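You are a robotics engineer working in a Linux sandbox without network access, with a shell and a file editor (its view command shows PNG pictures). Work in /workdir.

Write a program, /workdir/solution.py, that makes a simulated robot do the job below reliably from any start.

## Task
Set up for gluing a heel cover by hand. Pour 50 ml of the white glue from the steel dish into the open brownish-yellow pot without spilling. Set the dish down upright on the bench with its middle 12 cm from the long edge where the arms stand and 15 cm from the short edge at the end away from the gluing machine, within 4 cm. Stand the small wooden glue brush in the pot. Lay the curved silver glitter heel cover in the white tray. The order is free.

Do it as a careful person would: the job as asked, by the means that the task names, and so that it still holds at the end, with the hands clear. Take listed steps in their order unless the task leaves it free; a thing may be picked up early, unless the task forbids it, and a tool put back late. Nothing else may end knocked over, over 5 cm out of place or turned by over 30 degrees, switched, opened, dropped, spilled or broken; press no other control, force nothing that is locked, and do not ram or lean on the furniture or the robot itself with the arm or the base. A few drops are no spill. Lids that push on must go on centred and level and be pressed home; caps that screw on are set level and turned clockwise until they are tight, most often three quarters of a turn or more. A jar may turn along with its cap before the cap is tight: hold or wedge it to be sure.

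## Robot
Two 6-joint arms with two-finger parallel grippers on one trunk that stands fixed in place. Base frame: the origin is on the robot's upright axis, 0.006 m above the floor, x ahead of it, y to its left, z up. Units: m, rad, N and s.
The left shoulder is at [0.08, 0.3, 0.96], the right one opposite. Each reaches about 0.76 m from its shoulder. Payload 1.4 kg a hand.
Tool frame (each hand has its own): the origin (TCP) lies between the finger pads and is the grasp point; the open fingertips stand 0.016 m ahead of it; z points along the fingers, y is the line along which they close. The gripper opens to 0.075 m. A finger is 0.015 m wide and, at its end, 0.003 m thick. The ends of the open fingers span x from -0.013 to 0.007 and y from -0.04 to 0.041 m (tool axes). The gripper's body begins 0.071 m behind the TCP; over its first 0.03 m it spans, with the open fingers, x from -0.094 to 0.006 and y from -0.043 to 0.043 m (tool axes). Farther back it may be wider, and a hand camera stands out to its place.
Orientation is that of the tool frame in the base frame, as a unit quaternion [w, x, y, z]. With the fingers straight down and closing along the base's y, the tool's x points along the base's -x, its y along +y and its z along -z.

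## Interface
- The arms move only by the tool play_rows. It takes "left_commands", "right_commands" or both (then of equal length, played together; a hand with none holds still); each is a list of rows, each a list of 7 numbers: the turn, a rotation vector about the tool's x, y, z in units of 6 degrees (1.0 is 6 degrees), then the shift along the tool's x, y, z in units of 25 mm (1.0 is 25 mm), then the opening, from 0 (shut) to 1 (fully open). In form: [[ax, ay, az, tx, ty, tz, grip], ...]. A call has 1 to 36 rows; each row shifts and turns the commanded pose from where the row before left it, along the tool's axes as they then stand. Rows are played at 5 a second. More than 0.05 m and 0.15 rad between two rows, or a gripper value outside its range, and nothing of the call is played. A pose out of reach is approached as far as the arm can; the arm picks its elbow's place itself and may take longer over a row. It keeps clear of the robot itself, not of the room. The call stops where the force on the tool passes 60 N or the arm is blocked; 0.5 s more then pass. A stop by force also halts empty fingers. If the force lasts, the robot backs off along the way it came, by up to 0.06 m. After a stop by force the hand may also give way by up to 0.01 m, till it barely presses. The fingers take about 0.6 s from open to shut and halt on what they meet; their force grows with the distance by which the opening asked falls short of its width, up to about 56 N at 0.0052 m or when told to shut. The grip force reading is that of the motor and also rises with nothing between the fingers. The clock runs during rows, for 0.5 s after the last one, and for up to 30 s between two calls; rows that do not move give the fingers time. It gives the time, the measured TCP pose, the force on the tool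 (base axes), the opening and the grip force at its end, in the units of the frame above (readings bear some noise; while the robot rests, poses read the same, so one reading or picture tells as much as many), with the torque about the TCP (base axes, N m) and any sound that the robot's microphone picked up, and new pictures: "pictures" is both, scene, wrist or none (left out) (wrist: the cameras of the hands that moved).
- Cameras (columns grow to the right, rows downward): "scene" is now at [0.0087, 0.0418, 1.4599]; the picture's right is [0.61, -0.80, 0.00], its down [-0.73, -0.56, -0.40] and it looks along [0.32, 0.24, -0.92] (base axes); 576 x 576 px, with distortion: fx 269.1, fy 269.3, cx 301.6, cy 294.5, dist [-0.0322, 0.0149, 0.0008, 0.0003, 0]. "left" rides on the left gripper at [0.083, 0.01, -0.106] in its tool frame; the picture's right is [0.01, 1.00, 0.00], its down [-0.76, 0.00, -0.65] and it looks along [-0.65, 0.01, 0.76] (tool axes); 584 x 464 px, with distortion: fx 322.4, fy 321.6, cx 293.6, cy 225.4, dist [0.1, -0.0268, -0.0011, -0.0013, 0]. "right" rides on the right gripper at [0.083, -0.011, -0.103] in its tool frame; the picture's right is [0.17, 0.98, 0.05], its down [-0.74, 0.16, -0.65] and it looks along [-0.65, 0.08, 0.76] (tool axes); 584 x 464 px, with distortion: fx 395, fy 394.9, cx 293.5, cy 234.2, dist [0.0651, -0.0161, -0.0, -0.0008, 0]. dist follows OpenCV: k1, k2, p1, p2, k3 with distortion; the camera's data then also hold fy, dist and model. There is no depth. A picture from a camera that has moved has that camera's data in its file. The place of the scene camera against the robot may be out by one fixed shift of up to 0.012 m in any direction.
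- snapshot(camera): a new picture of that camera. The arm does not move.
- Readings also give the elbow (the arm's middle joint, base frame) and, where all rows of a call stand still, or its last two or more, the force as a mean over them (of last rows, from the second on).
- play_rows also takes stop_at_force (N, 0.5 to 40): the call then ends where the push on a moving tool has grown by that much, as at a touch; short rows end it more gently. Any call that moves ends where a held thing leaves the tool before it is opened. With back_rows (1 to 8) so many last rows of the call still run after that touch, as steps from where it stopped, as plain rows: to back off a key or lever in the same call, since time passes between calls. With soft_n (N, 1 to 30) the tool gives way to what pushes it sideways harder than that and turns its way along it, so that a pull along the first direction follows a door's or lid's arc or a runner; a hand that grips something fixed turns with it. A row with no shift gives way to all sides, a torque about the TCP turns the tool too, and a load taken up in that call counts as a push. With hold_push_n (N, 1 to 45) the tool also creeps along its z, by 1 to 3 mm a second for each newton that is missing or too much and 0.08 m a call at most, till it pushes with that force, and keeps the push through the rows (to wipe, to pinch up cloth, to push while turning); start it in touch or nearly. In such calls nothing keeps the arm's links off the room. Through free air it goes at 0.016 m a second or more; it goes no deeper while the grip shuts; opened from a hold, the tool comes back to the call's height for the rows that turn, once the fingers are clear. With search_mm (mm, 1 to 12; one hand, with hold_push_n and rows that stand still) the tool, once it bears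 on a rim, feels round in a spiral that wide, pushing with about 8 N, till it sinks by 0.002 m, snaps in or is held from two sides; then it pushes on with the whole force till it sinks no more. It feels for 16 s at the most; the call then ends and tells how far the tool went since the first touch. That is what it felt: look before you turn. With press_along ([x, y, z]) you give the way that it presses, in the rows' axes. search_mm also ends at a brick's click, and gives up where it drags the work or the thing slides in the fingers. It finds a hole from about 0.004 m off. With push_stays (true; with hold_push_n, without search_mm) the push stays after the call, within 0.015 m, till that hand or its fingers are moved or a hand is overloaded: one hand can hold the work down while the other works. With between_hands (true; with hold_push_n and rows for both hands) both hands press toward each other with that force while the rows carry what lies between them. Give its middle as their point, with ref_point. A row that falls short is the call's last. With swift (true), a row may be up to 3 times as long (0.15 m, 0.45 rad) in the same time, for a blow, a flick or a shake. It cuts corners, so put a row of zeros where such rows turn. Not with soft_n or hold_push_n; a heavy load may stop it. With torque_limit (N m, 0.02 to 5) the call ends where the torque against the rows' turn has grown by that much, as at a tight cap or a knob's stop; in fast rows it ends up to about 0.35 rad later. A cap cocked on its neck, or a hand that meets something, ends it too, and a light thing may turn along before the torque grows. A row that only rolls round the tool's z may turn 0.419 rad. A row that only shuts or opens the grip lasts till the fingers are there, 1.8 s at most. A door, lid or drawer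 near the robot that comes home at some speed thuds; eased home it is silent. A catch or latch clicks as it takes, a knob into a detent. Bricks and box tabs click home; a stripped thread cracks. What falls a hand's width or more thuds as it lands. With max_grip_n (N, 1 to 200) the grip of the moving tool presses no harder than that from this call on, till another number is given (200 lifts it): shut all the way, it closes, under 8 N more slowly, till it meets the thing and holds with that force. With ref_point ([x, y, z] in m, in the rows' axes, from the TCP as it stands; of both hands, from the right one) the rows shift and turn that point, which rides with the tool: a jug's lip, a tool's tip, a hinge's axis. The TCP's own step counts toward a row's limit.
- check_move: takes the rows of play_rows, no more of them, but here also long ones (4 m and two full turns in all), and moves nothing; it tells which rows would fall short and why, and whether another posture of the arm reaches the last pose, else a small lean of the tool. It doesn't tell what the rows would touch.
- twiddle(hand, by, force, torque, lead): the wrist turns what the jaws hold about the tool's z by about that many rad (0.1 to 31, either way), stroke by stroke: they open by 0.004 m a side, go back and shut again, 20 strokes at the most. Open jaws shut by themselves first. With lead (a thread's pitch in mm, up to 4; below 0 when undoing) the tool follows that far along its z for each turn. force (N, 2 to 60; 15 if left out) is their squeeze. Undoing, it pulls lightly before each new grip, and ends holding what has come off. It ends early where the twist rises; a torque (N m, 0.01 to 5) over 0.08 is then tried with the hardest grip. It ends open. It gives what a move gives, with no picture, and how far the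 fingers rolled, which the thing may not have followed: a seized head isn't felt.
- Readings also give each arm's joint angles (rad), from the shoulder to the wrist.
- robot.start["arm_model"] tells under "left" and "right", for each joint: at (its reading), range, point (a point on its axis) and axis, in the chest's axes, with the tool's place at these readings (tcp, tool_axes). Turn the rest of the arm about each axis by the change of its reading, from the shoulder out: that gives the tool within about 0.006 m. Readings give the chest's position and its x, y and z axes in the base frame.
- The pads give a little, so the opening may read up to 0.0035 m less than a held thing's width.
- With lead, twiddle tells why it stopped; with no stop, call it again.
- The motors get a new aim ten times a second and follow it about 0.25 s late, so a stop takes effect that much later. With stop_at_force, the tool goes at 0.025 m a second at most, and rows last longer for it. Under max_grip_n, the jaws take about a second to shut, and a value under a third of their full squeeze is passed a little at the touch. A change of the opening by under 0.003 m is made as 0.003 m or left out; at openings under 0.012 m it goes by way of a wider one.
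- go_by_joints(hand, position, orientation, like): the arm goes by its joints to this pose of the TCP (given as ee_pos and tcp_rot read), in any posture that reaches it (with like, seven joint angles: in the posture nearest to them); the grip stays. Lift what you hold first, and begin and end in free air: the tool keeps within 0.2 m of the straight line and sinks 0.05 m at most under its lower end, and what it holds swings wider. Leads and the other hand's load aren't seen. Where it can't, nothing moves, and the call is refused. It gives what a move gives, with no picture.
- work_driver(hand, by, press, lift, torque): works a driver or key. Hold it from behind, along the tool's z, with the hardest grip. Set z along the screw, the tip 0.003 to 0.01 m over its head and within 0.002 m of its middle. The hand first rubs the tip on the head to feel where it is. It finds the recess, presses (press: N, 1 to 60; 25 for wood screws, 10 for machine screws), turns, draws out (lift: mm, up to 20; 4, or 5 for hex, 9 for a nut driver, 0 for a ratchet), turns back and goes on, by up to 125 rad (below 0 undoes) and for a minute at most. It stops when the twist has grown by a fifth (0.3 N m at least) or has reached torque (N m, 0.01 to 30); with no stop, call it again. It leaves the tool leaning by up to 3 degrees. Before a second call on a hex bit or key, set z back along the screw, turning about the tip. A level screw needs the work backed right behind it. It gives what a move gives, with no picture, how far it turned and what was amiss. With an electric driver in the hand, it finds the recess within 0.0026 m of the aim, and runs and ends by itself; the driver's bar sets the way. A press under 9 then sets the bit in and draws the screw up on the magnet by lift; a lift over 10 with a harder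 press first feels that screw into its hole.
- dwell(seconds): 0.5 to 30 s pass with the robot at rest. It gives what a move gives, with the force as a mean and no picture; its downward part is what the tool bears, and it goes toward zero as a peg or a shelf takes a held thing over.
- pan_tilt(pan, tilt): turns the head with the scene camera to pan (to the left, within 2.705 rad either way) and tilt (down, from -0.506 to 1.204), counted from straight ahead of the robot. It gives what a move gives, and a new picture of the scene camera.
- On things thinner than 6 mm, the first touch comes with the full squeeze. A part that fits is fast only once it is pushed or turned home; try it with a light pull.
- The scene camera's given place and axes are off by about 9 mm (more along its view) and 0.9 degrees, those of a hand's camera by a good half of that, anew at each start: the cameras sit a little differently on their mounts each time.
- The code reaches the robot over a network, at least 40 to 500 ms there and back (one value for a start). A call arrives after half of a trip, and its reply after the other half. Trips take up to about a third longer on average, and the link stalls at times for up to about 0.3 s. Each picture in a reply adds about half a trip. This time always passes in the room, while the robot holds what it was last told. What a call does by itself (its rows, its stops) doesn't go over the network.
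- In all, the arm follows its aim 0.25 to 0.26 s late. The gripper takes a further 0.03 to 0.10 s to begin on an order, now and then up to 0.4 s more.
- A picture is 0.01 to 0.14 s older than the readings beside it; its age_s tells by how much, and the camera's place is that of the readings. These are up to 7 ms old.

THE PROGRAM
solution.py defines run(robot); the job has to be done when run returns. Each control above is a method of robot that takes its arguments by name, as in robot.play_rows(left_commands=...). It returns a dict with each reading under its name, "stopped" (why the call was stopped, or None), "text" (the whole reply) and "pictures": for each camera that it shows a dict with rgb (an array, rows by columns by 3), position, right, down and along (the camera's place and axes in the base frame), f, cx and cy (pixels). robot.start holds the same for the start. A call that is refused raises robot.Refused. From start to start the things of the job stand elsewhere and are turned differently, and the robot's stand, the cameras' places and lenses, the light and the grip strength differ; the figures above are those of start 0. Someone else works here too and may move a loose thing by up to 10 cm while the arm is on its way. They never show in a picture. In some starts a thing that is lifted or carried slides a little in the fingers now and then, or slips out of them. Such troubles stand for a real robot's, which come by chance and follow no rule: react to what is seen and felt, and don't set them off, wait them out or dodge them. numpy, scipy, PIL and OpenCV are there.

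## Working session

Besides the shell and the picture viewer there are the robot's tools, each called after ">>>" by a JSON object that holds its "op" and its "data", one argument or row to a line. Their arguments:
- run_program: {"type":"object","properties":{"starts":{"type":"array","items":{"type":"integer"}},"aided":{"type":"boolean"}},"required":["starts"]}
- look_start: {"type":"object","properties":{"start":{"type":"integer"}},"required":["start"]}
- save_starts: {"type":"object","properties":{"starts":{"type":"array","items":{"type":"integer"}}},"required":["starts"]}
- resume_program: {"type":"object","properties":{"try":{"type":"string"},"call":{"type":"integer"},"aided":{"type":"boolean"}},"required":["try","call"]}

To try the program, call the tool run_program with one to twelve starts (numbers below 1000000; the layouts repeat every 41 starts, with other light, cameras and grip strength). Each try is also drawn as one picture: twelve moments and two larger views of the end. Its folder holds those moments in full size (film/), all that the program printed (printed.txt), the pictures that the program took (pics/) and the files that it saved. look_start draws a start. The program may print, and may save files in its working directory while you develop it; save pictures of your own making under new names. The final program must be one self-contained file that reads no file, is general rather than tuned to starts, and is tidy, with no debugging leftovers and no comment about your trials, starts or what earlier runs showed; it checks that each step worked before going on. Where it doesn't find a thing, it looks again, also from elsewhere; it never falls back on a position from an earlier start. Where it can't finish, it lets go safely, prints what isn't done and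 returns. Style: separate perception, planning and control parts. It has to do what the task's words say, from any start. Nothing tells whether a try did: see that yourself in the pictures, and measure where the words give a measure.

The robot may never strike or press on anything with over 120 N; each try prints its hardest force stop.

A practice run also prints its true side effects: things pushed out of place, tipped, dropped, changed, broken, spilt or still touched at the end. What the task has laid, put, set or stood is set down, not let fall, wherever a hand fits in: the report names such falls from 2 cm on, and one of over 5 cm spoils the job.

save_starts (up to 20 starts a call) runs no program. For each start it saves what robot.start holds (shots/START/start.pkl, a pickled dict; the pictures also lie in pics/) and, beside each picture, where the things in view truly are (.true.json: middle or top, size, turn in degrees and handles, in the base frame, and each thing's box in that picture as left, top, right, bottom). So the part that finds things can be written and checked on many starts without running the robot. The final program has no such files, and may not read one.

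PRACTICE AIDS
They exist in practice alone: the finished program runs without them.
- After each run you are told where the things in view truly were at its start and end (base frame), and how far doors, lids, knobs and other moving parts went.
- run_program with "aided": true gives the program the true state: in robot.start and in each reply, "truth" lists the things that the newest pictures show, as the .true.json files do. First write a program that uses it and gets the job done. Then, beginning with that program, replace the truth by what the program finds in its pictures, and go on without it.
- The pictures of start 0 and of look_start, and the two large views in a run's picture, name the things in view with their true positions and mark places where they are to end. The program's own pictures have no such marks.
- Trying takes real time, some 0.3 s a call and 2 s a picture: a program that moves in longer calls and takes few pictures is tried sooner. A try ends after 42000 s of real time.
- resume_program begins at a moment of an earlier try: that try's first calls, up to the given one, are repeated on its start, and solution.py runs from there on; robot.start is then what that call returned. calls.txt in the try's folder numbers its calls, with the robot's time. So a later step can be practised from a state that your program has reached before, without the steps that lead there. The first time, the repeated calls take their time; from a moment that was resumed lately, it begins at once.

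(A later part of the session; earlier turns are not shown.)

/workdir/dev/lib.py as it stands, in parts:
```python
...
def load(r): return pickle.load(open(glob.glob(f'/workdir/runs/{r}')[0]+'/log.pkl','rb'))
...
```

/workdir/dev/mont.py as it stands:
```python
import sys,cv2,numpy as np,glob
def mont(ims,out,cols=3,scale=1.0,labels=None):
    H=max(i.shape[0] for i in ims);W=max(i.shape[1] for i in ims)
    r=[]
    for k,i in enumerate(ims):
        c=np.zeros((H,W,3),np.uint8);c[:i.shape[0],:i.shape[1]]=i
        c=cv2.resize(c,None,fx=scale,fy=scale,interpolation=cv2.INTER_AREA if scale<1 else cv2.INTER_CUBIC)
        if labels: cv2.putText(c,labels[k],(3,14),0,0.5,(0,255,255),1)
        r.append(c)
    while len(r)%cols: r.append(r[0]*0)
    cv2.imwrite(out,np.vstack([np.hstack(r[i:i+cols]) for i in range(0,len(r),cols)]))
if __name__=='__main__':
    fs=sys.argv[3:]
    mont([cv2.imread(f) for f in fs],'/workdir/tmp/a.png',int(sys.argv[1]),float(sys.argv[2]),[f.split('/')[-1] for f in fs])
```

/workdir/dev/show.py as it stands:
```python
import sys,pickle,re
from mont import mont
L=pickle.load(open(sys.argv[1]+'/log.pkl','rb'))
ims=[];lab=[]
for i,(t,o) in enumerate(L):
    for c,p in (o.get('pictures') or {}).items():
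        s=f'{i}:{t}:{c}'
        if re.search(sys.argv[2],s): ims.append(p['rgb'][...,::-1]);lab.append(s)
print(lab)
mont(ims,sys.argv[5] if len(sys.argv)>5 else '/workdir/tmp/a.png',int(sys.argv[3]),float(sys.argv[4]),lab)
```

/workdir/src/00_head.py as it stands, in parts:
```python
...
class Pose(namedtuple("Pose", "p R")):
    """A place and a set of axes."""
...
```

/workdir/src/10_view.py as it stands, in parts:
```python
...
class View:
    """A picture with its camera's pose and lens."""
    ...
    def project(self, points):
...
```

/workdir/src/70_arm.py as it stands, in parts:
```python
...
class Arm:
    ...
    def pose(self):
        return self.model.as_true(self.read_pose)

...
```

>>> {"op": "run_program", "data": {
  "starts": [0,6],
  "aided": true
}}

```text
start 0: the program ran to its end; ended at 698 s after 364 calls; force stops 0; side effects: glue brush is still touched; picture: runs/013_start0/film.png
truly, at the start (base frame, m): steel glue dish middle [0.611, -0.233, 0.782], turned -121.0 degrees; yellow glue pot middle [0.542, -0.084, 0.804], turned -79.0 degrees; bench back strip top [0.28, 0.101, 0.761], turned 140.0 degrees; glue brush middle [0.472, -0.185, 0.766], turned -56.0 degrees; long glitter heel cover middle [0.4, -0.012, 0.761], its own corners [[0.431, 0.014, 0.761], [0.4, 0.064, 0.761], [0.353, -0.071, 0.761], [0.408, -0.052, 0.761]], 100% lying open; white work tray middle [0.301, 0.126, 0.776], turned -163.0 degrees; rubber stamp middle [0.42, 0.22, 0.802], turned 125.0 degrees; batch card middle [0.306, 0.322, 0.769], turned 149.0 degrees; glued block of batch cards middle [0.307, 0.316, 0.766], turned 142.0 degrees; large shoe heel middle [0.498, 0.293, 0.774], turned 98.0 degrees; tally sheet middle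 [0.385, 0.437, 0.774], its own corners [[0.496, 0.457, 0.774], [0.402, 0.548, 0.774], [0.274, 0.416, 0.774], [0.368, 0.325, 0.773]], 100% lying open; tally book middle [0.396, 0.448, 0.768], turned 136.0 degrees; small shoe heel middle [0.496, 0.138, 0.77], turned -24.0 degrees; medium shoe heel middle [0.573, 0.193, 0.772], turned -131.0 degrees; yellow pull ring middle [0.298, 0.489, 0.763], turned 148.0 degrees; medium shoe heel middle [0.617, 0.338, 0.772], turned -98.0 degrees
truly, at the end (base frame, m): steel glue dish middle [0.698, -0.267, 0.782], turned -87.0 degrees; yellow glue pot middle [0.542, -0.084, 0.804], turned -79.0 degrees; bench back strip top [0.28, 0.101, 0.761], turned 140.0 degrees; glue brush middle [0.499, -0.062, 0.908], turned 77.0 degrees; long glitter heel cover middle [0.294, 0.131, 0.77], its own corners [[0.27, 0.145, 0.765], [0.243, 0.093, 0.765], [0.357, 0.128, 0.765], [0.306, 0.157, 0.766]], 97% lying open; white work tray middle [0.301, 0.126, 0.776], turned -163.0 degrees; tally sheet middle [0.385, 0.437, 0.774], its own corners [[0.496, 0.457, 0.774], [0.402, 0.548, 0.774], [0.274, 0.416, 0.774], [0.368, 0.325, 0.773]], 100% lying open; batch card middle [0.306, 0.322, 0.769], turned 149.0 degrees; tally book middle [0.396, 0.448, 0.768], turned 136.0 degrees; glued block of batch cards middle [0.307, 0.316, 0.766], turned 142.0 degrees; large shoe heel middle [0.55, 0.087, 0.768], turned 143.0 degrees; yellow pull ring middle [0.298, 0.489, 0.763], turned 148.0 degrees; medium shoe heel middle [0.608, 0.06, 0.768], turned 162.0 degrees; small shoe heel middle [0.666, -0.02, 0.77], turned 19.0 degrees; medium shoe heel middle [0.682, -0.113, 0.77], turned 136.0 degrees; small shoe heel middle [0.496, 0.138, 0.77], turned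 -24.0 degrees
brush [ 0.476 -0.171  0.773] d 0.19 yaw -55 size 1.002 score 0.75 err [ 1.3 12.9  6.8] 
[315  595.6] touch_down True right lag [1.1 0.3 2.4] z 14.8 Fz 0.5 M -0.04 g 26.1 0.1
[318  599.3] set_grip None right lag [1.9 1.6 1.9] z 14.3 Fz 2.1 M 0.02 g 6.6 56.4
[321  604.6] note pot [ 0.539 -0.069  0.821] d 0.35 sup 0.69 err [-2.7 14.8 17. ] [ 0.1 -2. ]
[321  604.6] watch offset [10.9 11.1 10.6] cam [[4.8, -0.5, 0.5]]
[323  612.7] !! play Trouble the right arm stopped: out of reach
[323  612.7] RECOVER Trouble('the right arm stopped: out of reach')
[330  627.1] touch_down True right lag [-0.2 -0.3  2.2] z 14.7 Fz 2.5 M 0.04 g 6.6 56.3
[333  630.9] set_grip None right lag [-1.  -1.2  2.1] z 14.6 Fz 2.8 M -0.06 g 26.4 0.1
[334  633.2] ===== standing the brush in the pot
[337  641.6] note pot [ 0.543 -0.068  0.82 ] d 0.24 sup 0.69 err [ 1.2 15.7 16.3] [-0.3  1.5]
[339  646.3] note brush [ 0.485 -0.178  0.773] d 0.25 yaw -55 size 0.987 score 0.78 err [7.6 3.7 6.8] 
[339  646.3] plan_brush (0.08, 34, False) 0.5s
[343  654.1] note brush [ 0.477 -0.168  0.773] d 0.18 yaw -55 size 0.986 score 0.75 err [-0.4 14.3  6.8] 
[345  656.5] note brush [ 0.477 -0.168  0.773] d 0.19 yaw -54 size 0.983 score 0.72 err [ 0.3 13.9  6.8] 
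[349  663.6] touch_down True right lag [1.  0.6 2.5] z 14.8 Fz 2.3 M -0.02 g 26.4 0.0
[352  667.2] set_grip None right lag [2.8 1.7 2. ] z 14.3 Fz 2.9 M -0.01 g 6.3 55.7
[355  672.5] note pot [ 0.546 -0.071  0.821] d 0.35 sup 0.70 err [ 3.5 13.  17. ] [ 0.6 -1.3]
[355  672.5] watch offset [ 8.6 13.9  9.9] cam [[4.8, -0.5, 0.5]]
[357  680.5] !! play Trouble the right arm stopped: out of reach
[357  680.5] RECOVER Trouble('the right arm stopped: out of reach')
[359  686.7] !! play Trouble the right arm stopped: out of reach
[361  688.9] !! play Trouble the right arm stopped: out of reach
Not done: standing the brush in the pot: the right arm stopped: out of reach.
[364  696.8] note pot [ 0.543 -0.068  0.821] d 0.24 sup 0.69 err [ 1.4 15.5 16.9] [-0.1  1.4]
Traceback (most recent call last):
  File "solution.py", line 2071, in run
    try: job(r); r.tag = 'extra'; extra(G['w'])
                                  ~~~~~^^^^^^^^
  File "solution.py", line 2094, in extra
    def extra(w): dump_pot(w)
                  ~~~~~~~~^^^
  File "solution.py", line 2090, in dump_pot
    opts.append((best[0] + .3 * heading(side) @ unit(away * FLAT), g, best[1]))
                 ~~~~^^^
TypeError: 'NoneType' object is not subscriptable
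wall 1425 clock 696.8 calls 365

start 6: the program ran to its end; ended at 281 s after 162 calls; force stops 0; side effects: none; picture: runs/013_start6/film.png
truly, at the start (base frame, m): steel glue dish middle [0.576, -0.254, 0.774], turned -55.0 degrees; yellow glue pot middle [0.484, -0.145, 0.797], turned 115.0 degrees; bench back strip top [0.295, 0.016, 0.754], turned 130.0 degrees; glue brush middle [0.392, -0.262, 0.759], turned 94.0 degrees; long glitter heel cover middle [0.389, -0.114, 0.755], its own corners [[0.424, -0.094, 0.755], [0.403, -0.041, 0.754], [0.334, -0.163, 0.755], [0.391, -0.154, 0.754]], 100% lying open; white work tray middle [0.308, 0.082, 0.769], turned -54.0 degrees; tally sheet middle [0.454, 0.32, 0.767], its own corners [[0.565, 0.32, 0.767], [0.49, 0.424, 0.767], [0.344, 0.32, 0.767], [0.418, 0.216, 0.766]], 100% lying open; tally book middle [0.468, 0.329, 0.761], turned 126.0 degrees; batch card middle [0.358, 0.224, 0.763], turned 139.0 degrees; glued block of batch cards middle [0.359, 0.218, 0.759], turned 132.0 degrees; yellow pull ring middle [0.38, 0.385, 0.756], turned 138.0 degrees; glue pot lid middle [0.386, 0.454, 0.758], turned 130.0 degrees; rubber stamp middle [0.455, 0.091, 0.794], turned 108.0 degrees; large shoe heel middle [0.541, 0.142, 0.766], turned 52.0 degrees; medium shoe heel middle [0.617, 0.357, 0.765], turned 50.0 degrees; large shoe heel middle [0.642, 0.29, 0.78], turned 106.0 degrees
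truly, at the end (base frame, m): steel glue dish middle [0.635, -0.427, 0.774], turned -60.0 degrees; yellow glue pot middle [0.485, -0.144, 0.797], turned 115.0 degrees; bench back strip top [0.295, 0.016, 0.754], turned 130.0 degrees; glue brush middle [0.488, -0.126, 0.813], turned -77.0 degrees; long glitter heel cover middle [0.308, 0.081, 0.761], its own corners [[0.314, 0.113, 0.758], [0.259, 0.125, 0.759], [0.314, 0.018, 0.759], [0.337, 0.07, 0.76]], 100% lying open; white work tray middle [0.308, 0.082, 0.769], turned -54.0 degrees; wooden mallet middle [0.307, 0.511, 0.808], turned -169.0 degrees; tangle of rubber bands middle [0.259, 0.512, 0.773], turned 144.0 degrees; glue pot lid middle [0.386, 0.454, 0.758], turned 130.0 degrees; yellow pull ring middle [0.38, 0.385, 0.756], turned 138.0 degrees; tangle of rubber bands middle [0.294, 0.561, 0.773], turned 144.0 degrees; bundle of maroon heel covers middle [0.409, 0.558, 0.757], turned 134.0 degrees; tangle of rubber bands middle [0.191, 0.561, 0.773], turned 144.0 degrees; tally sheet middle [0.454, 0.32, 0.767], its own corners [[0.565, 0.32, 0.767], [0.49, 0.424, 0.767], [0.344, 0.32, 0.767], [0.418, 0.216, 0.766]], 100% lying open; tangle of rubber bands middle [0.225, 0.61, 0.773], turned 144.0 degrees; tally book middle [0.468, 0.329, 0.761], turned 126.0 degrees
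31
[ 87  139.7] aim off [-2.8  4.  -1.4]
[ 88  146.9] tilt 34.4 is 32.8 total 77.1 bearing 135 lag [ 1.6 -0.4  1.5]
[ 89  146.9] hold [-1.  47.1 22.1] axis [-0.3596  0.3819  0.8514] sup 0.77
[ 91  152.7] tilt 39.2 is 37.6 total 77.1 bearing 135 lag [2.  0.1 2.2]
[ 92  152.7] hold [ 0.2 47.7 21.5] axis [-0.4383  0.4613  0.7714] sup 0.61
[ 94  158.1] tilt 43.3 is 41.7 total 77.1 bearing 135 lag [2.6 0.7 1.5]
[ 95  158.1] hold [ 0.2 47.5 21.4] axis [-0.4566  0.4973  0.7377] sup 0.58
[ 97  163.4] tilt 48.5 is 47.2 total 77.1 bearing 135 lag [3.6 1.2 2.8]
[ 98  163.4] !! measure_hold Trouble the dish is not in the hand
[ 99  169.5] tilt 0.0 is 1.0 total 77.1 bearing 135 lag [ 4.7  1.  11.4]
[ 99  169.5] RECOVER Trouble('the dish is not in the hand')
[101  175.5] hold [-0.  46.8 20.6] axis [ 0.0066 -0.0172  0.9998] sup 0.74
[106  182.1] touch_down True right lag [ 3.7 -1.2  2.1] z 47.1 Fz 1.3 M -0.02 g 2.2 58.0
[110  186.5] set_grip None right lag [ 3.7 -1.3  2.1] z 47.1 Fz 0.7 M 0.04 g 28.2 0.0
[112  189.6] ===== pouring 50 ml of glue into the pot
Done: pouring 50 ml of glue into the pot.
[112  189.6] ===== setting the dish down by the bench's corner
[115  197.4] note dish [ 0.633 -0.427  0.772] d 0.2 sup 0.89 lev 31.9 ml 31.3 shore 0.82 err [-2.1  0.4 -2.4] [-0.1  0.4]
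Done: setting the dish down by the bench's corner.
[115  197.4] ===== standing the brush in the pot
[117  200.6] note pot [ 0.486 -0.152  0.802] d 0.23 sup 0.74 err [ 2.  -7.1  4.5] [1.6 2.2]
[119  203.6] note brush [ 0.392 -0.266  0.762] d 0.24 yaw 92 size 0.997 score 0.80 err [-0.2 -3.6  2.5] 
[119  203.6] plan_brush (0.08, 34, False) 0.5s
[123  210.2] note brush [ 0.39  -0.266  0.762] d 0.17 yaw 92 size 0.975 score 0.70 err [-1.6 -4.1  2.5] 
[127  215.9] touch_down True right lag [0.7 0.4 2.3] z 13.8 Fz 2.3 M -0.0 g 26.2 0.0
[130  218.6] set_grip None right lag [2.3 0.8 2.4] z 13.9 Fz 2.4 M 0.08 g 5.5 58.4
[133  223.9] note pot [ 0.485 -0.151  0.802] d 0.35 sup 0.78 err [ 1.3 -5.7  5.3] [-1.6  1.6]
[133  223.9] watch offset [ 12.2 -19.3  -7.2] cam []
[141  237.7] touch_down True right lag [1.4 0.3 2.4] z 114.5 Fz 1.0 M 0.0 g 5.5 58.1
[147  242.4] set_grip None right lag [1.1 0.2 1.5] z 113.6 Fz 1.5 M 0.03 g 26.2 0.0
Done: standing the brush in the pot.
[152  254.6] note pot [ 0.484 -0.151  0.802] d 0.23 sup 0.77 err [-0.9 -7.1  5.2] [0.8 2.2]
[152  254.6] dump -0.6726109560828084
[159  265.8] set_grip None right lag [1.4 0.5 6.7] z 94.7 Fz 1.7 M 0.06 g 0.0 44.3
wall 786 clock 280.8 calls 163
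```

```bash
cd /workdir && grep -v 'touch_down\|set_grip' runs/013_start0/printed.txt | cut -c1-150 | sed -n 9,85p; python - <<'E'
import pickle
L=pickle.load(open('runs/013_start0/log.pkl','rb'))
for i in (323,359): print(L[i][1]['text'][:600])
E
```

```text
[  7   19.6] ===== laying the heel cover in the tray
[  7   19.6] plan_cover (0.21, 0, False) 0.0s
[  7   19.6] plan_cover (0.01, 0, False) 0.0s
[  9   24.5] note tray [0.291 0.147 0.784] d 0.34 yaw 17 size 1.017 score 0.78 err [-9.6 20.8  7.6] 
[  9   24.5] cover share 0.0
[ 11   28.6] note heel cover [ 0.404 -0.004  0.769] d 0.27 yaw -108 size 0.996 score 0.80 err [3.9 7.6 7.6] 
[ 11   28.6] plan_cover (0.2, 0, False) 0.0s
[ 15   35.3] note heel cover [ 0.405 -0.005  0.769] d 0.17 yaw -108 size 0.982 score 0.80 err [5.4 7.1 7.6] 
[ 25   50.7] press_evenly None right lag [ 1.4  3.1 26.3] z 10.7 Fz 9.9 M -0.02 g 60.0 0.1
[ 37   70.5] not seen tray
[ 37   70.5] !! home_in Moved the tray is not where it was
[ 37   70.5] !! follow Trouble a move is out of the right arm's reach
[ 37   70.5] RECOVER Trouble("a move is out of the right arm's reach")
[ 51  101.2] ===== laying the heel cover in the tray
[ 51  101.2] plan_cover (0.2, 0, False) 0.0s
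[ 51  101.2] plan_cover (0.0, 0, False) 0.0s
[ 53  106.0] note tray [0.29  0.144 0.784] d 0.33 yaw 17 size 1.013 score 0.72 err [-10.9  18.4   7.6] 
[ 53  106.0] cover share 0.0
[ 55  110.3] note heel cover [ 0.4   -0.006  0.769] d 0.27 yaw -110 size 0.940 score 0.72 err [ 3.8 11.4  3.6] 
[ 55  110.3] plan_cover (0.2, 0, False) 0.0s
[ 59  116.9] note heel cover [ 0.399 -0.013  0.769] d 0.17 yaw -114 size 0.925 score 0.66 err [2.8 4.  3.6] 
[ 63  122.0] note heel cover [ 0.402 -0.006  0.769] d 0.17 yaw -110 size 0.931 score 0.64 err [ 6.  11.   3.6] 
[ 67  127.1] note heel cover [ 0.401 -0.003  0.769] d 0.16 yaw -110 size 0.930 score 0.65 err [ 4.5 13.6  3.6] 
[ 78  143.8] press_evenly None right lag [ 2.7  3.2 22.4] z 11.3 Fz 8.6 M 0.03 g 60.0 0.0
[ 91  174.8] not seen tray
[ 91  174.8] !! home_in Moved the tray is not where it was
[ 94  179.4] note tray [0.29  0.145 0.784] d 0.33 yaw 17 size 1.016 score 0.75 err [-10.7  18.8   7.6] 
[ 99  186.6] not seen tray
[ 99  186.6] !! home_in Moved the tray is not where it was
[113  208.0] note tray [0.291 0.146 0.784] d 0.33 yaw 17 size 1.012 score 0.72 err [-10.4  19.9   7.6] 
[113  208.0] cover share 0.2
Done: laying the heel cover in the tray.
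[113  208.0] ===== pouring 50 ml of glue into the pot
[115  211.6] note pot [ 0.542 -0.073  0.815] d 0.24 sup 0.85 err [-0.4 11.3 11. ] [-0.3 -1. ]
[117  218.2] note dish [ 0.607 -0.232  0.781] d 0.22 sup 0.90 lev 25.2 ml 72.9 shore 0.72 err [-3.7  1.3 -0.6] [-2.3 -3.9]
[119  223.2] note pot [ 0.537 -0.076  0.805] d 0.36 sup 0.96 err [-4.7  8.3  1.5] [ 0.  -1.6]
[119  223.2] watch offset [4.3 2.9 9.5] cam []
[119  223.2] plan_dish (1.3, 19, False) 1.5s
[123  230.3] note dish [ 0.609 -0.229  0.786] d 0.19 sup 0.95 lev 24.7 ml 76.0 shore 0.54 err [-1.6  3.8  4. ] [-2.3 -2.7]
[126  234.4] note dish [ 0.609 -0.228  0.786] d 0.2 sup 0.95 lev 24.7 ml 76.1 shore 0.54 err [-2.1  4.8  4.3] [-2.3 -2.6]
[128  237.4] note dish [ 0.609 -0.229  0.786] d 0.18 sup 0.93 lev 24.6 ml 76.3 shore 0.44 err [-1.7  4.2  3.8] [-2.3 -2.7]
[137  250.0] hold [-2.  47.  14.1] axis [ 0.0234 -0.0138  0.9996] sup 0.95 lev 24.7 ml 75.8 shore 0.35
[141  259.5] hold [-2.8 48.4 15.4] axis [0.0078 0.0286 0.9996] sup 0.80 lev 24.5 ml 77.4 shore 0.39
[142  259.5] aim off [-2.5 -1.7 -4. ]
[143  265.8] tilt 28.0 is 26.9 total 72.9 bearing 135 lag [ -3.3   1.6 -11.1]
[146  268.4] hold [-4.3 45.8 16.4] axis [-0.2869  0.4291  0.8565] sup 0.54 lev 28.6 ml 52.7 shore 0.24
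[147  268.4] aim off [-2.9 -5.1  3.3]
[148  277.3] tilt 37.3 is 36.2 total 72.9 bearing 135 lag [ 0.5 -0.7 -0.1]
[149  277.3] hold [-12.1  66.4  31.5] axis [-0.3869  0.4355  0.8128] sup 0.60
[151  284.0] tilt 42.4 is 41.5 total 72.9 bearing 135 lag [ 1.5 -0.1  2. ]
[152  284.0] hold [-13.4  70.2  35.8] axis [-0.4639  0.4936  0.7356] sup 0.61
[154  290.1] tilt 46.9 is 46.0 total 72.9 bearing 135 lag [2.  0.4 2.7]
[155  290.1] !! measure_hold Trouble the dish is not in the hand
[156  296.8] tilt 0.0 is 1.2 total 72.9 bearing 135 lag [ 3.4  1.1 13.6]
[156  296.8] RECOVER Trouble('the dish is not in the hand')
[158  302.4] hold [-24.4  84.6  50. ] axis [0.0435 0.0312 0.9986] sup 0.50
[170  320.6] ===== pouring 50 ml of glue into the pot
[173  328.4] note pot [ 0.54  -0.071  0.816] d 0.23 sup 0.83 err [-1.5 12.6 12.4] [-0.7 -0.9]
[175  332.0] note dish [ 0.65  -0.269  0.794] d 0.2 sup 0.93 lev 31.0 ml 39.1 shore 0.71 err [-5.7  8.2 11.5] [-2.5 -3. ]
[177  335.7] note dish [ 0.653 -0.266  0.791] d 0.21 sup 0.96 lev 30.5 ml 42.3 shore 0.87 err [-3.4 10.9  9.4] [-2.  -2.6]
[179  340.4] note pot [ 0.539 -0.074  0.816] d 0.35 sup 0.88 err [-2.8  9.7 11.8] [ 0.5 -2.1]
[179  340.4] watch offset [ 5.5  5.9 10.1] cam []
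[179  340.4] plan_dish (1.1, 19, False) 1.4s
[183  351.0] note dish [ 0.655 -0.274  0.787] d 0.2 sup 0.99 lev 30.0 ml 45.0 shore 0.55 err [-1.1  3.4  5.1] [-2.4 -2.6]
[185  353.8] note dish [ 0.655 -0.274  0.787] d 0.2 sup 0.99 lev 30.0 ml 44.8 shore 0.56 err [-1.4  3.   4.5] [-2.5 -2.6]
[187  356.8] note dish [ 0.655 -0.274  0.786] d 0.18 sup 0.97 lev 29.9 ml 45.2 shore 0.47 err [-1.4  2.8  4.4] [-2.3 -2.6]
[198  371.9] hold [-2.4 47.3 11.5] axis [ 0.0285 -0.0134  0.9995] sup 0.96 lev 29.8 ml 45.9 shore 0.34
[201  380.7] hold [-3.  48.7 12.9] axis [0.0052 0.0323 0.9995] sup 0.82 lev 29.5 ml 47.6 shore 0.37
[202  380.7] aim off [-2.1 -3.8 -5. ]
[203  387.7] tilt 34.6 is 33.7 total 82.3 bearing 135 lag [ -3.2   1.3 -12.4]
[206  390.3] hold [-1.9 46.7  9.9] axis [-0.3696  0.3962  0.8405] sup 0.51 lev 28.5 ml 53.5 shore 0.05
[207  390.3] aim off [-9.4 -1.6  4.4]
[208  399.4] tilt 47.2 is 46.5 total 82.3 bearing 135 lag [ 1.1 -0.5  1.7]
[209  399.4] hold [-2.3 47.9 11.7] axis [-0.4956  0.5191  0.6963] sup 0.76
[211  406.6] tilt 0.0 is 0.8 total 82.3 bearing 135 lag [ 1.4  1.3 14.3]
[213  412.5] hold [-2.  47.2 10.4] axis [0.0193 0.0069 0.9998] sup 0.90
Done: pouring 50 ml of glue into the pot.
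clock: 612.7
left_ee_pos: [0.4679, 0.0204, 1.0443]
left_tcp_rot: [-0.026, -0.363, 0.869, -0.336]
left_ft_force: [-5.3, 2.7, -1.8]
left_moment: [0.02, -0.02, 0.02]
left_grip_width: 0.075
left_finger_force: 0.0
left_joint angles: [0.358, 0.522, 0.0, 1.141, 1.004, 1.054, 1.276]
left_elbow: [0.2021, 0.2469, 1.1888]
right_ee_pos: [0.514, -0.104, 1.0966]
right_tcp_rot: [-0.028, 0.768, -0.466, 0.438]
right_ft_force: [0.6, 0.3, 0.3]
right_moment: [-0.01, 0.01, 0.01]
right_grip_width: 0.0066
right_finger_force: 55.9
right_joint angles: [0.721, 0.567, 0.0, 1.025, 1.117, 2.398, -1.522]
right_elbow: [0.18
clock: 686.7
left_ee_pos: [0.4639, 0.0205, 1.0435]
left_tcp_rot: [-0.028, -0.366, 0.867, -0.337]
left_ft_force: [-6.3, 0.6, -1.9]
left_moment: [0.05, 0.02, -0.01]
left_grip_width: 0.075
left_finger_force: 0.1
left_joint angles: [0.36, 0.499, 0.0, 1.182, 0.983, 1.051, 1.288]
left_elbow: [0.1969, 0.248, 1.1919]
right_ee_pos: [0.4599, -0.1191, 0.9171]
right_tcp_rot: [0.309, 0.255, 0.907, -0.13]
right_ft_force: [1.0, 1.7, 0.1]
right_moment: [-0.02, 0.02, 0.02]
right_grip_width: 0.0063
right_finger_force: 56.3
right_joint angles: [0.583, 0.517, 0.0, 1.47, 0.909, 2.215, 1.049]
right_elbow: [0.186, -
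```

```bash
cd /workdir && grep -v 'touch_down' runs/013_start6/printed.txt | cut -c1-150 | sed -n 18,50p; cd dev; python show.py ../runs/013_start6 '^(8[2-9]|9.|10.|11[0-7]):' 4 0.62
```

```text
[ 31   60.2] set_grip None right lag [17.3  2.8 25.9] z 12.3 Fz 14.6 M -0.05 g 2.4 25.3
[ 36   68.4] note tray [0.308 0.078 0.772] d 0.16 yaw -57 size 0.983 score 0.66 err [-0.1 -4.   2.6] 
[ 39   71.0] note tray [0.308 0.078 0.772] d 0.16 yaw -57 size 0.980 score 0.65 err [-0.5 -4.4  2.6] 
[ 49   83.6] set_grip None right lag [ 0.8 -0.7 -1.4] z 20.7 Fz 1.8 M -0.06 g 64.2 0.1
[ 52   88.6] note tray [0.309 0.07  0.772] d 0.32 yaw -56 size 0.993 score 0.84 err [  1.  -12.    2.6] 
[ 52   88.6] cover share 0.22
Done: laying the heel cover in the tray.
[ 52   88.6] ===== pouring 50 ml of glue into the pot
[ 54   91.3] note pot [ 0.487 -0.154  0.801] d 0.24 sup 0.84 err [ 2.8 -8.6  3.8] [2.  2.7]
[ 56   96.0] note dish [ 0.578 -0.257  0.778] d 0.21 sup 0.91 lev 23.3 ml 77.1 shore 0.68 err [ 1.6 -2.7  4.1] [0.7 2.6]
[ 58  100.5] note pot [ 0.475 -0.136  0.807] d 0.33 sup 0.77 err [-8.7  9.4 10.2] [-1.5  2.1]
[ 58  100.5] watch offset [ 11.5 -17.9  -6.5] cam []
[ 58  100.5] plan_dish (1.18, 19, False) 1.7s
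[ 62  106.6] note dish [ 0.576 -0.256  0.773] d 0.18 sup 0.96 lev 22.7 ml 80.2 shore 0.57 err [ 0.5 -1.8 -0.7] [0.8 2.1]
[ 66  110.9] note dish [ 0.576 -0.257  0.773] d 0.18 sup 0.96 lev 22.7 ml 80.4 shore 0.52 err [ 0.4 -2.6 -0.6] [0.9 2.1]
[ 69  114.5] note dish [ 0.577 -0.256  0.772] d 0.16 sup 0.82 lev 22.6 ml 81.1 shore 0.44 err [ 0.7 -1.5 -1.7] [0.9 2. ]
[ 75  122.1] set_grip None right lag [ 1.  -1.  -0.2] z 35.8 Fz -0.3 M -0.03 g 2.6 58.1
[ 77  123.8] hold [-1.3 45.2 12.2] axis [ 0.0569 -0.0294  0.9979] sup 0.82 lev 22.4 ml 82.4 shore 0.30
[ 80  131.2] hold [-0.3 47.1 22.5] axis [0.0069 0.0164 0.9998] sup 0.90 lev 21.9 ml 84.8 shore 0.43
[ 81  131.2] aim off [-0.3  9.6 -2.1]
[ 82  136.3] tilt 25.5 is 24.3 total 77.1 bearing 135 lag [-1.9  1.  -6.7]
[ 86  139.7] hold [ 0.6 44.  17.2] axis [-0.2549  0.3327  0.9079] sup 0.79 lev 26.1 ml 61.2 shore 0.31
[ 87  139.7] aim off [-2.8  4.  -1.4]
[ 88  146.9] tilt 34.4 is 32.8 total 77.1 bearing 135 lag [ 1.6 -0.4  1.5]
[ 89  146.9] hold [-1.  47.1 22.1] axis [-0.3596  0.3819  0.8514] sup 0.77
[ 91  152.7] tilt 39.2 is 37.6 total 77.1 bearing 135 lag [2.  0.1 2.2]
[ 92  152.7] hold [ 0.2 47.7 21.5] axis [-0.4383  0.4613  0.7714] sup 0.61
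[ 94  158.1] tilt 43.3 is 41.7 total 77.1 bearing 135 lag [2.6 0.7 1.5]
[ 95  158.1] hold [ 0.2 47.5 21.4] axis [-0.4566  0.4973  0.7377] sup 0.58
[ 97  163.4] tilt 48.5 is 47.2 total 77.1 bearing 135 lag [3.6 1.2 2.8]
[ 98  163.4] !! measure_hold Trouble the dish is not in the hand
[ 99  169.5] tilt 0.0 is 1.0 total 77.1 bearing 135 lag [ 4.7  1.  11.4]
[ 99  169.5] RECOVER Trouble('the dish is not in the hand')
['86:PourGlue:right', '87:PourGlue:left', '89:PourGlue:right', '90:PourGlue:left', '92:PourGlue:right', '93:PourGlue:left', '95:PourGlue:right', '96:PourGlue:left', '98:PourGlue:right', '101:PourGlue:right', '115:PlaceDish:right', '117:StandBrush:right']
```

View /workdir/tmp/a.png

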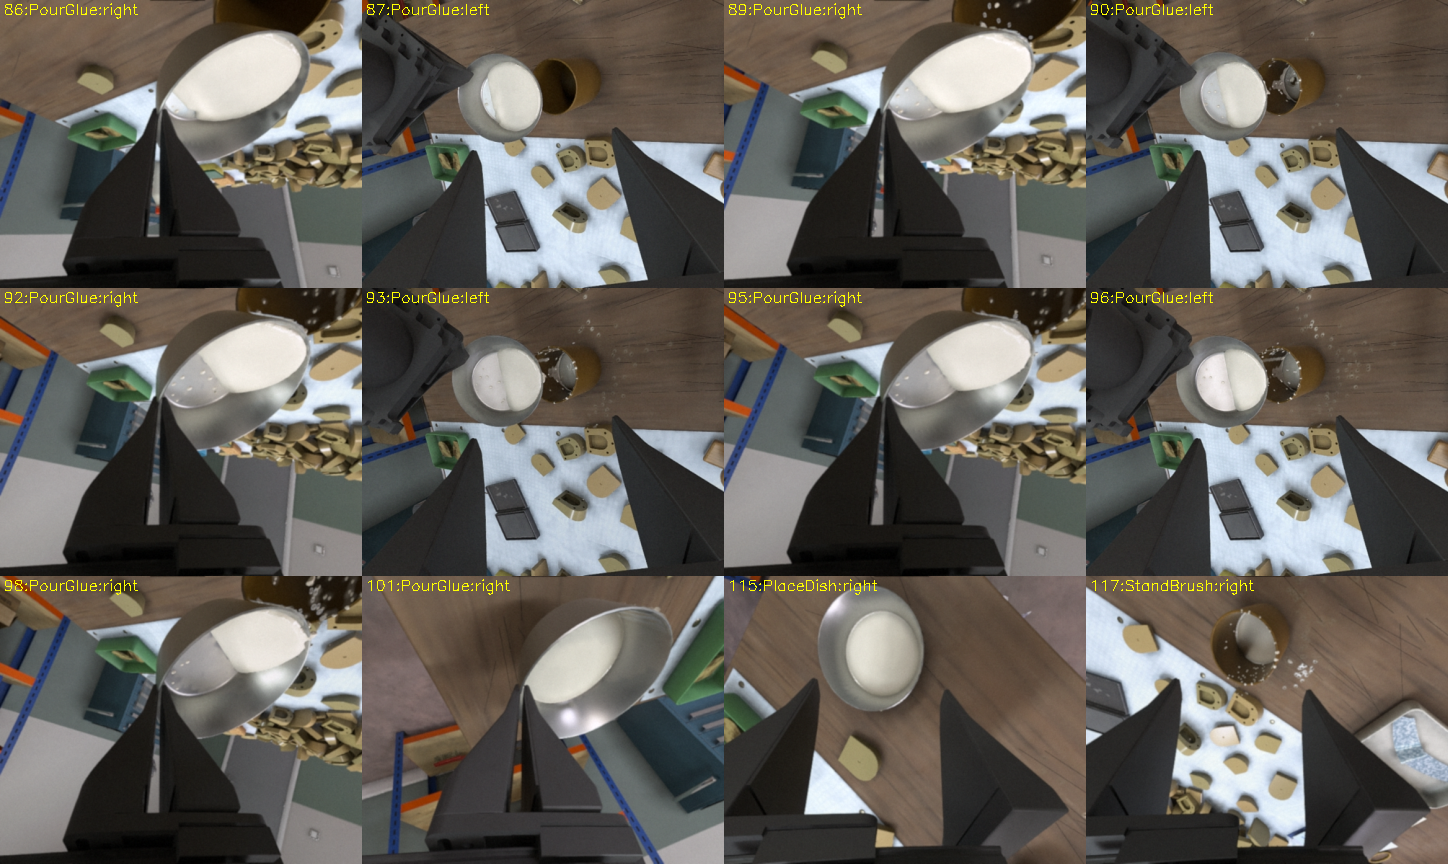

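```bash
cd /workdir/dev && cat > zoom.py <<'E'
from lib import *
# zoom.py RUN thing halfwidth(m) cols size idx...
L=load(sys.argv[1]); ims=[];lab=[]
for i in map(int,sys.argv[6:]):
    o=L[i][1]; c,p=next(iter(o['pictures'].items())); v=View(p); v.pose=Pose(*o['pose'])
    P=o['places'][sys.argv[2]]; P=P['centre'] if isinstance(P,dict) else P[0]
    w=int(2*float(sys.argv[3])/np.linalg.norm(P-v.pose.p)*v.lens[0,0]); n=int(sys.argv[5])
    im=cv2.getRectSubPix(v.rgb[...,::-1].copy(),(w,w),tuple(map(float,v.project(P).round())))
    im=(255*(im/255.)**.75).astype(np.uint8)
    ims.append(cv2.resize(im,(n,n),interpolation=cv2.INTER_CUBIC)); lab.append(f'{i} {c}')
mont(ims,'/workdir/tmp/a.png',int(sys.argv[4]),1,lab)
E
python zoom.py 013_start6 pot .1 3 480 87 90 93 96 117 133; python - <<'E'
import pickle
L=pickle.load(open('../runs/013_start0/log.pkl','rb'))
for i in (323,359,361): print(L[i][1]['text'][720:], L[i][1]['stopped'])
E
```

```text
]]
head pan, tilt: [-0.201, 1.0] None
d pan, tilt: [-0.201, 1.0] None

head pan, tilt: [-0.201, 1.0] None
```

View /workdir/tmp/a.png

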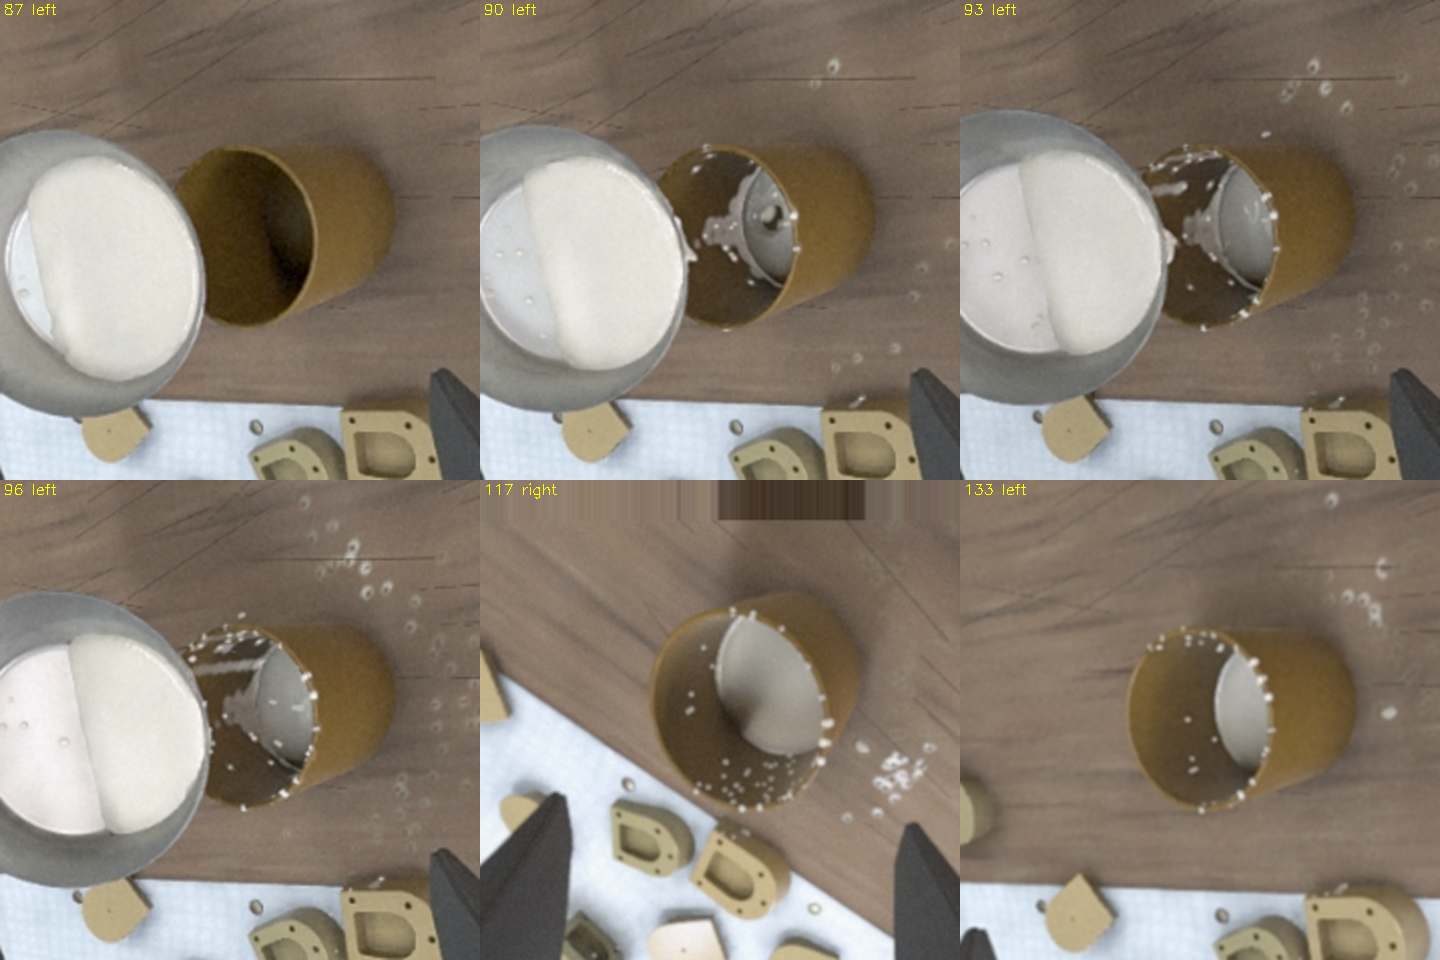

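```bash
cd /workdir/dev && cat > t_y.py <<'E'
from lib import *
ims=[];lab=[]
for r,idx in (('013_start6',(89,92,95,98)),('013_start0',(149,152,155,209))):
    L=load(r)
    for i in idx:
        im=L[i][1]['pictures']['right']['rgb'][0:260,300:584,::-1]; ims.append((255*(im/255.)**.8).astype(np.uint8)); lab.append(f'{r} {i}')
mont(ims,'/workdir/tmp/a.png',4,1.3,lab)
for i in (323,359): print([l for l in L[i][1]['text'].split('\n') if 'reach' in l])
E
python t_y.py; python zoom.py 013_start0 pot .1 4 370 150 153 173 210; cp ../tmp/a.png ../tmp/b.png; python t_y.py >/dev/null
```

```text
[]
[]
```

View /workdir/tmp/a.png

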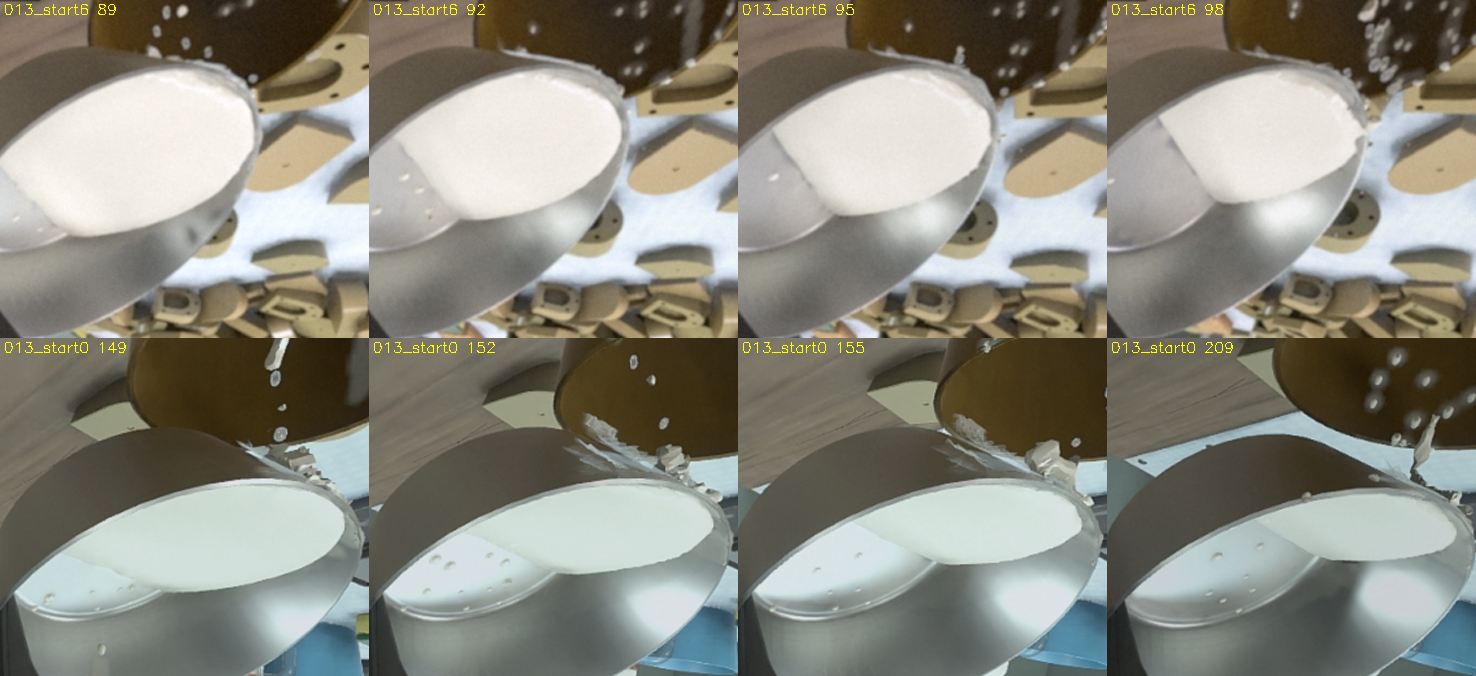

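View /workdir/tmp/b.png

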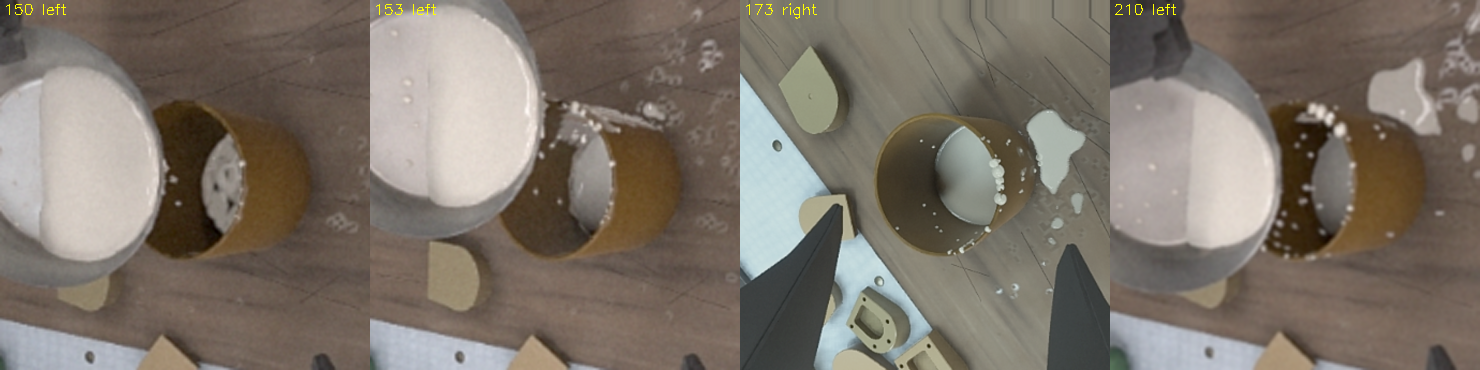

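```bash
cd /workdir/dev && cat > t_y.py <<'E'
from lib import *
ims=[];lab=[]
L=load('013_start6')
for i in (77,80,101):
    im=L[i][1]['pictures']['right']['rgb'][0:320,200:584,::-1]; ims.append((255*(im/255.)**.8).astype(np.uint8)); lab.append(f'{i}')
mont(ims,'/workdir/tmp/a.png',3,1.2,lab)
for i in range(70,83): o=L[i][1]; print(i,o['control'],o['last']['clock'],o['last']['right_grip_width'],o['last']['right_ee_pos'],o['last']['right_ft_force'],o['last']['right_moment'],o['text'].split('\n')[-1][:80] if 'head' not in o['text'].split('\n')[-1] else '')
L=load('013_start0')
for i in (323,359,361): print(i,L[i][1]['control'],L[i][1].keys(), [ (j,L[j][1]['text'].split('\n')[-1][:300]) for j in (i,) ], 'out of reach' in L[i][1]['text'], L[i][1]['stopped'])
E
python t_y.py; grep -n "^32[2-4]\|^35[7-9]" ../runs/013_start0/calls.txt | cut -c1-250
```

```text
70 play_rows 117.5 0.0282 [0.5323, -0.2807, 0.7927] [-9.6, 0.2, 0.6] [0.04, 0.0, 0.09] 
71 play_rows 118.3 0.0211 [0.5327, -0.2807, 0.7924] [-4.9, 0.5, 1.0] [0.01, 0.0, 0.04] 
72 play_rows 119.4 0.0141 [0.5331, -0.2806, 0.7922] [-3.8, -1.0, -0.2] [-0.03, 0.0, 0.04] 
73 play_rows 120.2 0.0062 [0.5334, -0.2806, 0.7923] [-3.6, -0.6, -0.2] [-0.02, -0.02, 0.04] 
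74 play_rows 121.3 0.0026 [0.5334, -0.2806, 0.7923] [-3.1, -0.1, 0.5] [0.02, 0.02, 0.05] 
75 play_rows 122.1 0.0026 [0.5334, -0.2806, 0.7923] [-3.1, 0.8, -0.3] [0.04, -0.01, 0.01] 
76 play_rows 123.8 0.0024 [0.5236, -0.2801, 0.8038] [0.0, -0.5, -3.2] [0.02, 0.03, 0.02] 
77 snapshot 123.8 0.0024 [0.5236, -0.2801, 0.8038] [0.0, -0.5, -3.2] [0.02, 0.03, 0.02] taken
78 play_rows 130.2 0.0022 [0.5054, -0.2342, 0.904] [-6.7, 0.1, -1.9] [-0.11, -0.02, -0.04] 
79 play_rows 131.2 0.0022 [0.5084, -0.2293, 0.908] [-5.4, -1.0, -2.2] [-0.11, -0.02, 0.04] 
80 snapshot 131.2 0.0022 [0.5084, -0.2293, 0.908] [-5.4, -1.0, -2.2] [-0.11, -0.02, 0.04] taken
81 snapshot 131.2 0.0022 [0.5084, -0.2293, 0.908] [-5.4, -1.0, -2.2] [-0.11, -0.02, 0.04] taken
82 play_rows 136.3 0.0022 [0.4972, -0.2147, 0.918] [3.8, 0.1, -1.0] [-0.02, 0.1, 0.01] 
323 go_by_joints dict_keys(['stopped', 'text', 'clock', 'left_ee_pos', 'left_tcp_rot', 'left_ft_force', 'left_moment', 'left_grip_width', 'left_finger_force', 'left_joint angles', 'left_elbow', 'right_ee_pos', 'right_tcp_rot', 'right_ft_force', 'right_moment', 'right_grip_width', 'right_finger_force', 'right_joint angles', 'right_elbow', 'chest position', 'chest axes', 'head pan, tilt', 'truth', 'pictures', 'last', 'args', 'control', 'wall', 'stack']) [(323, 'head pan, tilt: [-0.201, 1.0]')] False None
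359 go_by_joints dict_keys(['stopped', 'text', 'clock', 'left_ee_pos', 'left_tcp_rot', 'left_ft_force', 'left_moment', 'left_grip_width', 'left_finger_force', 'left_joint angles', 'left_elbow', 'right_ee_pos', 'right_tcp_rot', 'right_ft_force', 'right_moment', 'right_grip_width', 'right_finger_force', 'right_joint angles', 'right_elbow', 'chest position', 'chest axes', 'head pan, tilt', 'truth', 'pictures', 'last', 'args', 'control', 'wall', 'stack']) [(359, 'head pan, tilt: [-0.201, 1.0]')] False None
361 go_by_joints dict_keys(['stopped', 'text', 'clock', 'left_ee_pos', 'left_tcp_rot', 'left_ft_force', 'left_moment', 'left_grip_width', 'left_finger_force', 'left_joint angles', 'left_elbow', 'right_ee_pos', 'right_tcp_rot', 'right_ft_force', 'right_moment', 'right_grip_width', 'right_finger_force', 'right_joint angles', 'right_elbow', 'chest position', 'chest axes', 'head pan, tilt', 'truth', 'pictures', 'last', 'args', 'control', 'wall', 'stack']) [(361, 'head pan, tilt: [-0.201, 1.0]')] False None
322:322 611.5 s play_rows
323:323 612.7 s go_by_joints
324:324 618.3 s play_rows
357:357 680.5 s go_by_joints
358:358 685.5 s play_rows
359:359 686.7 s go_by_joints
```

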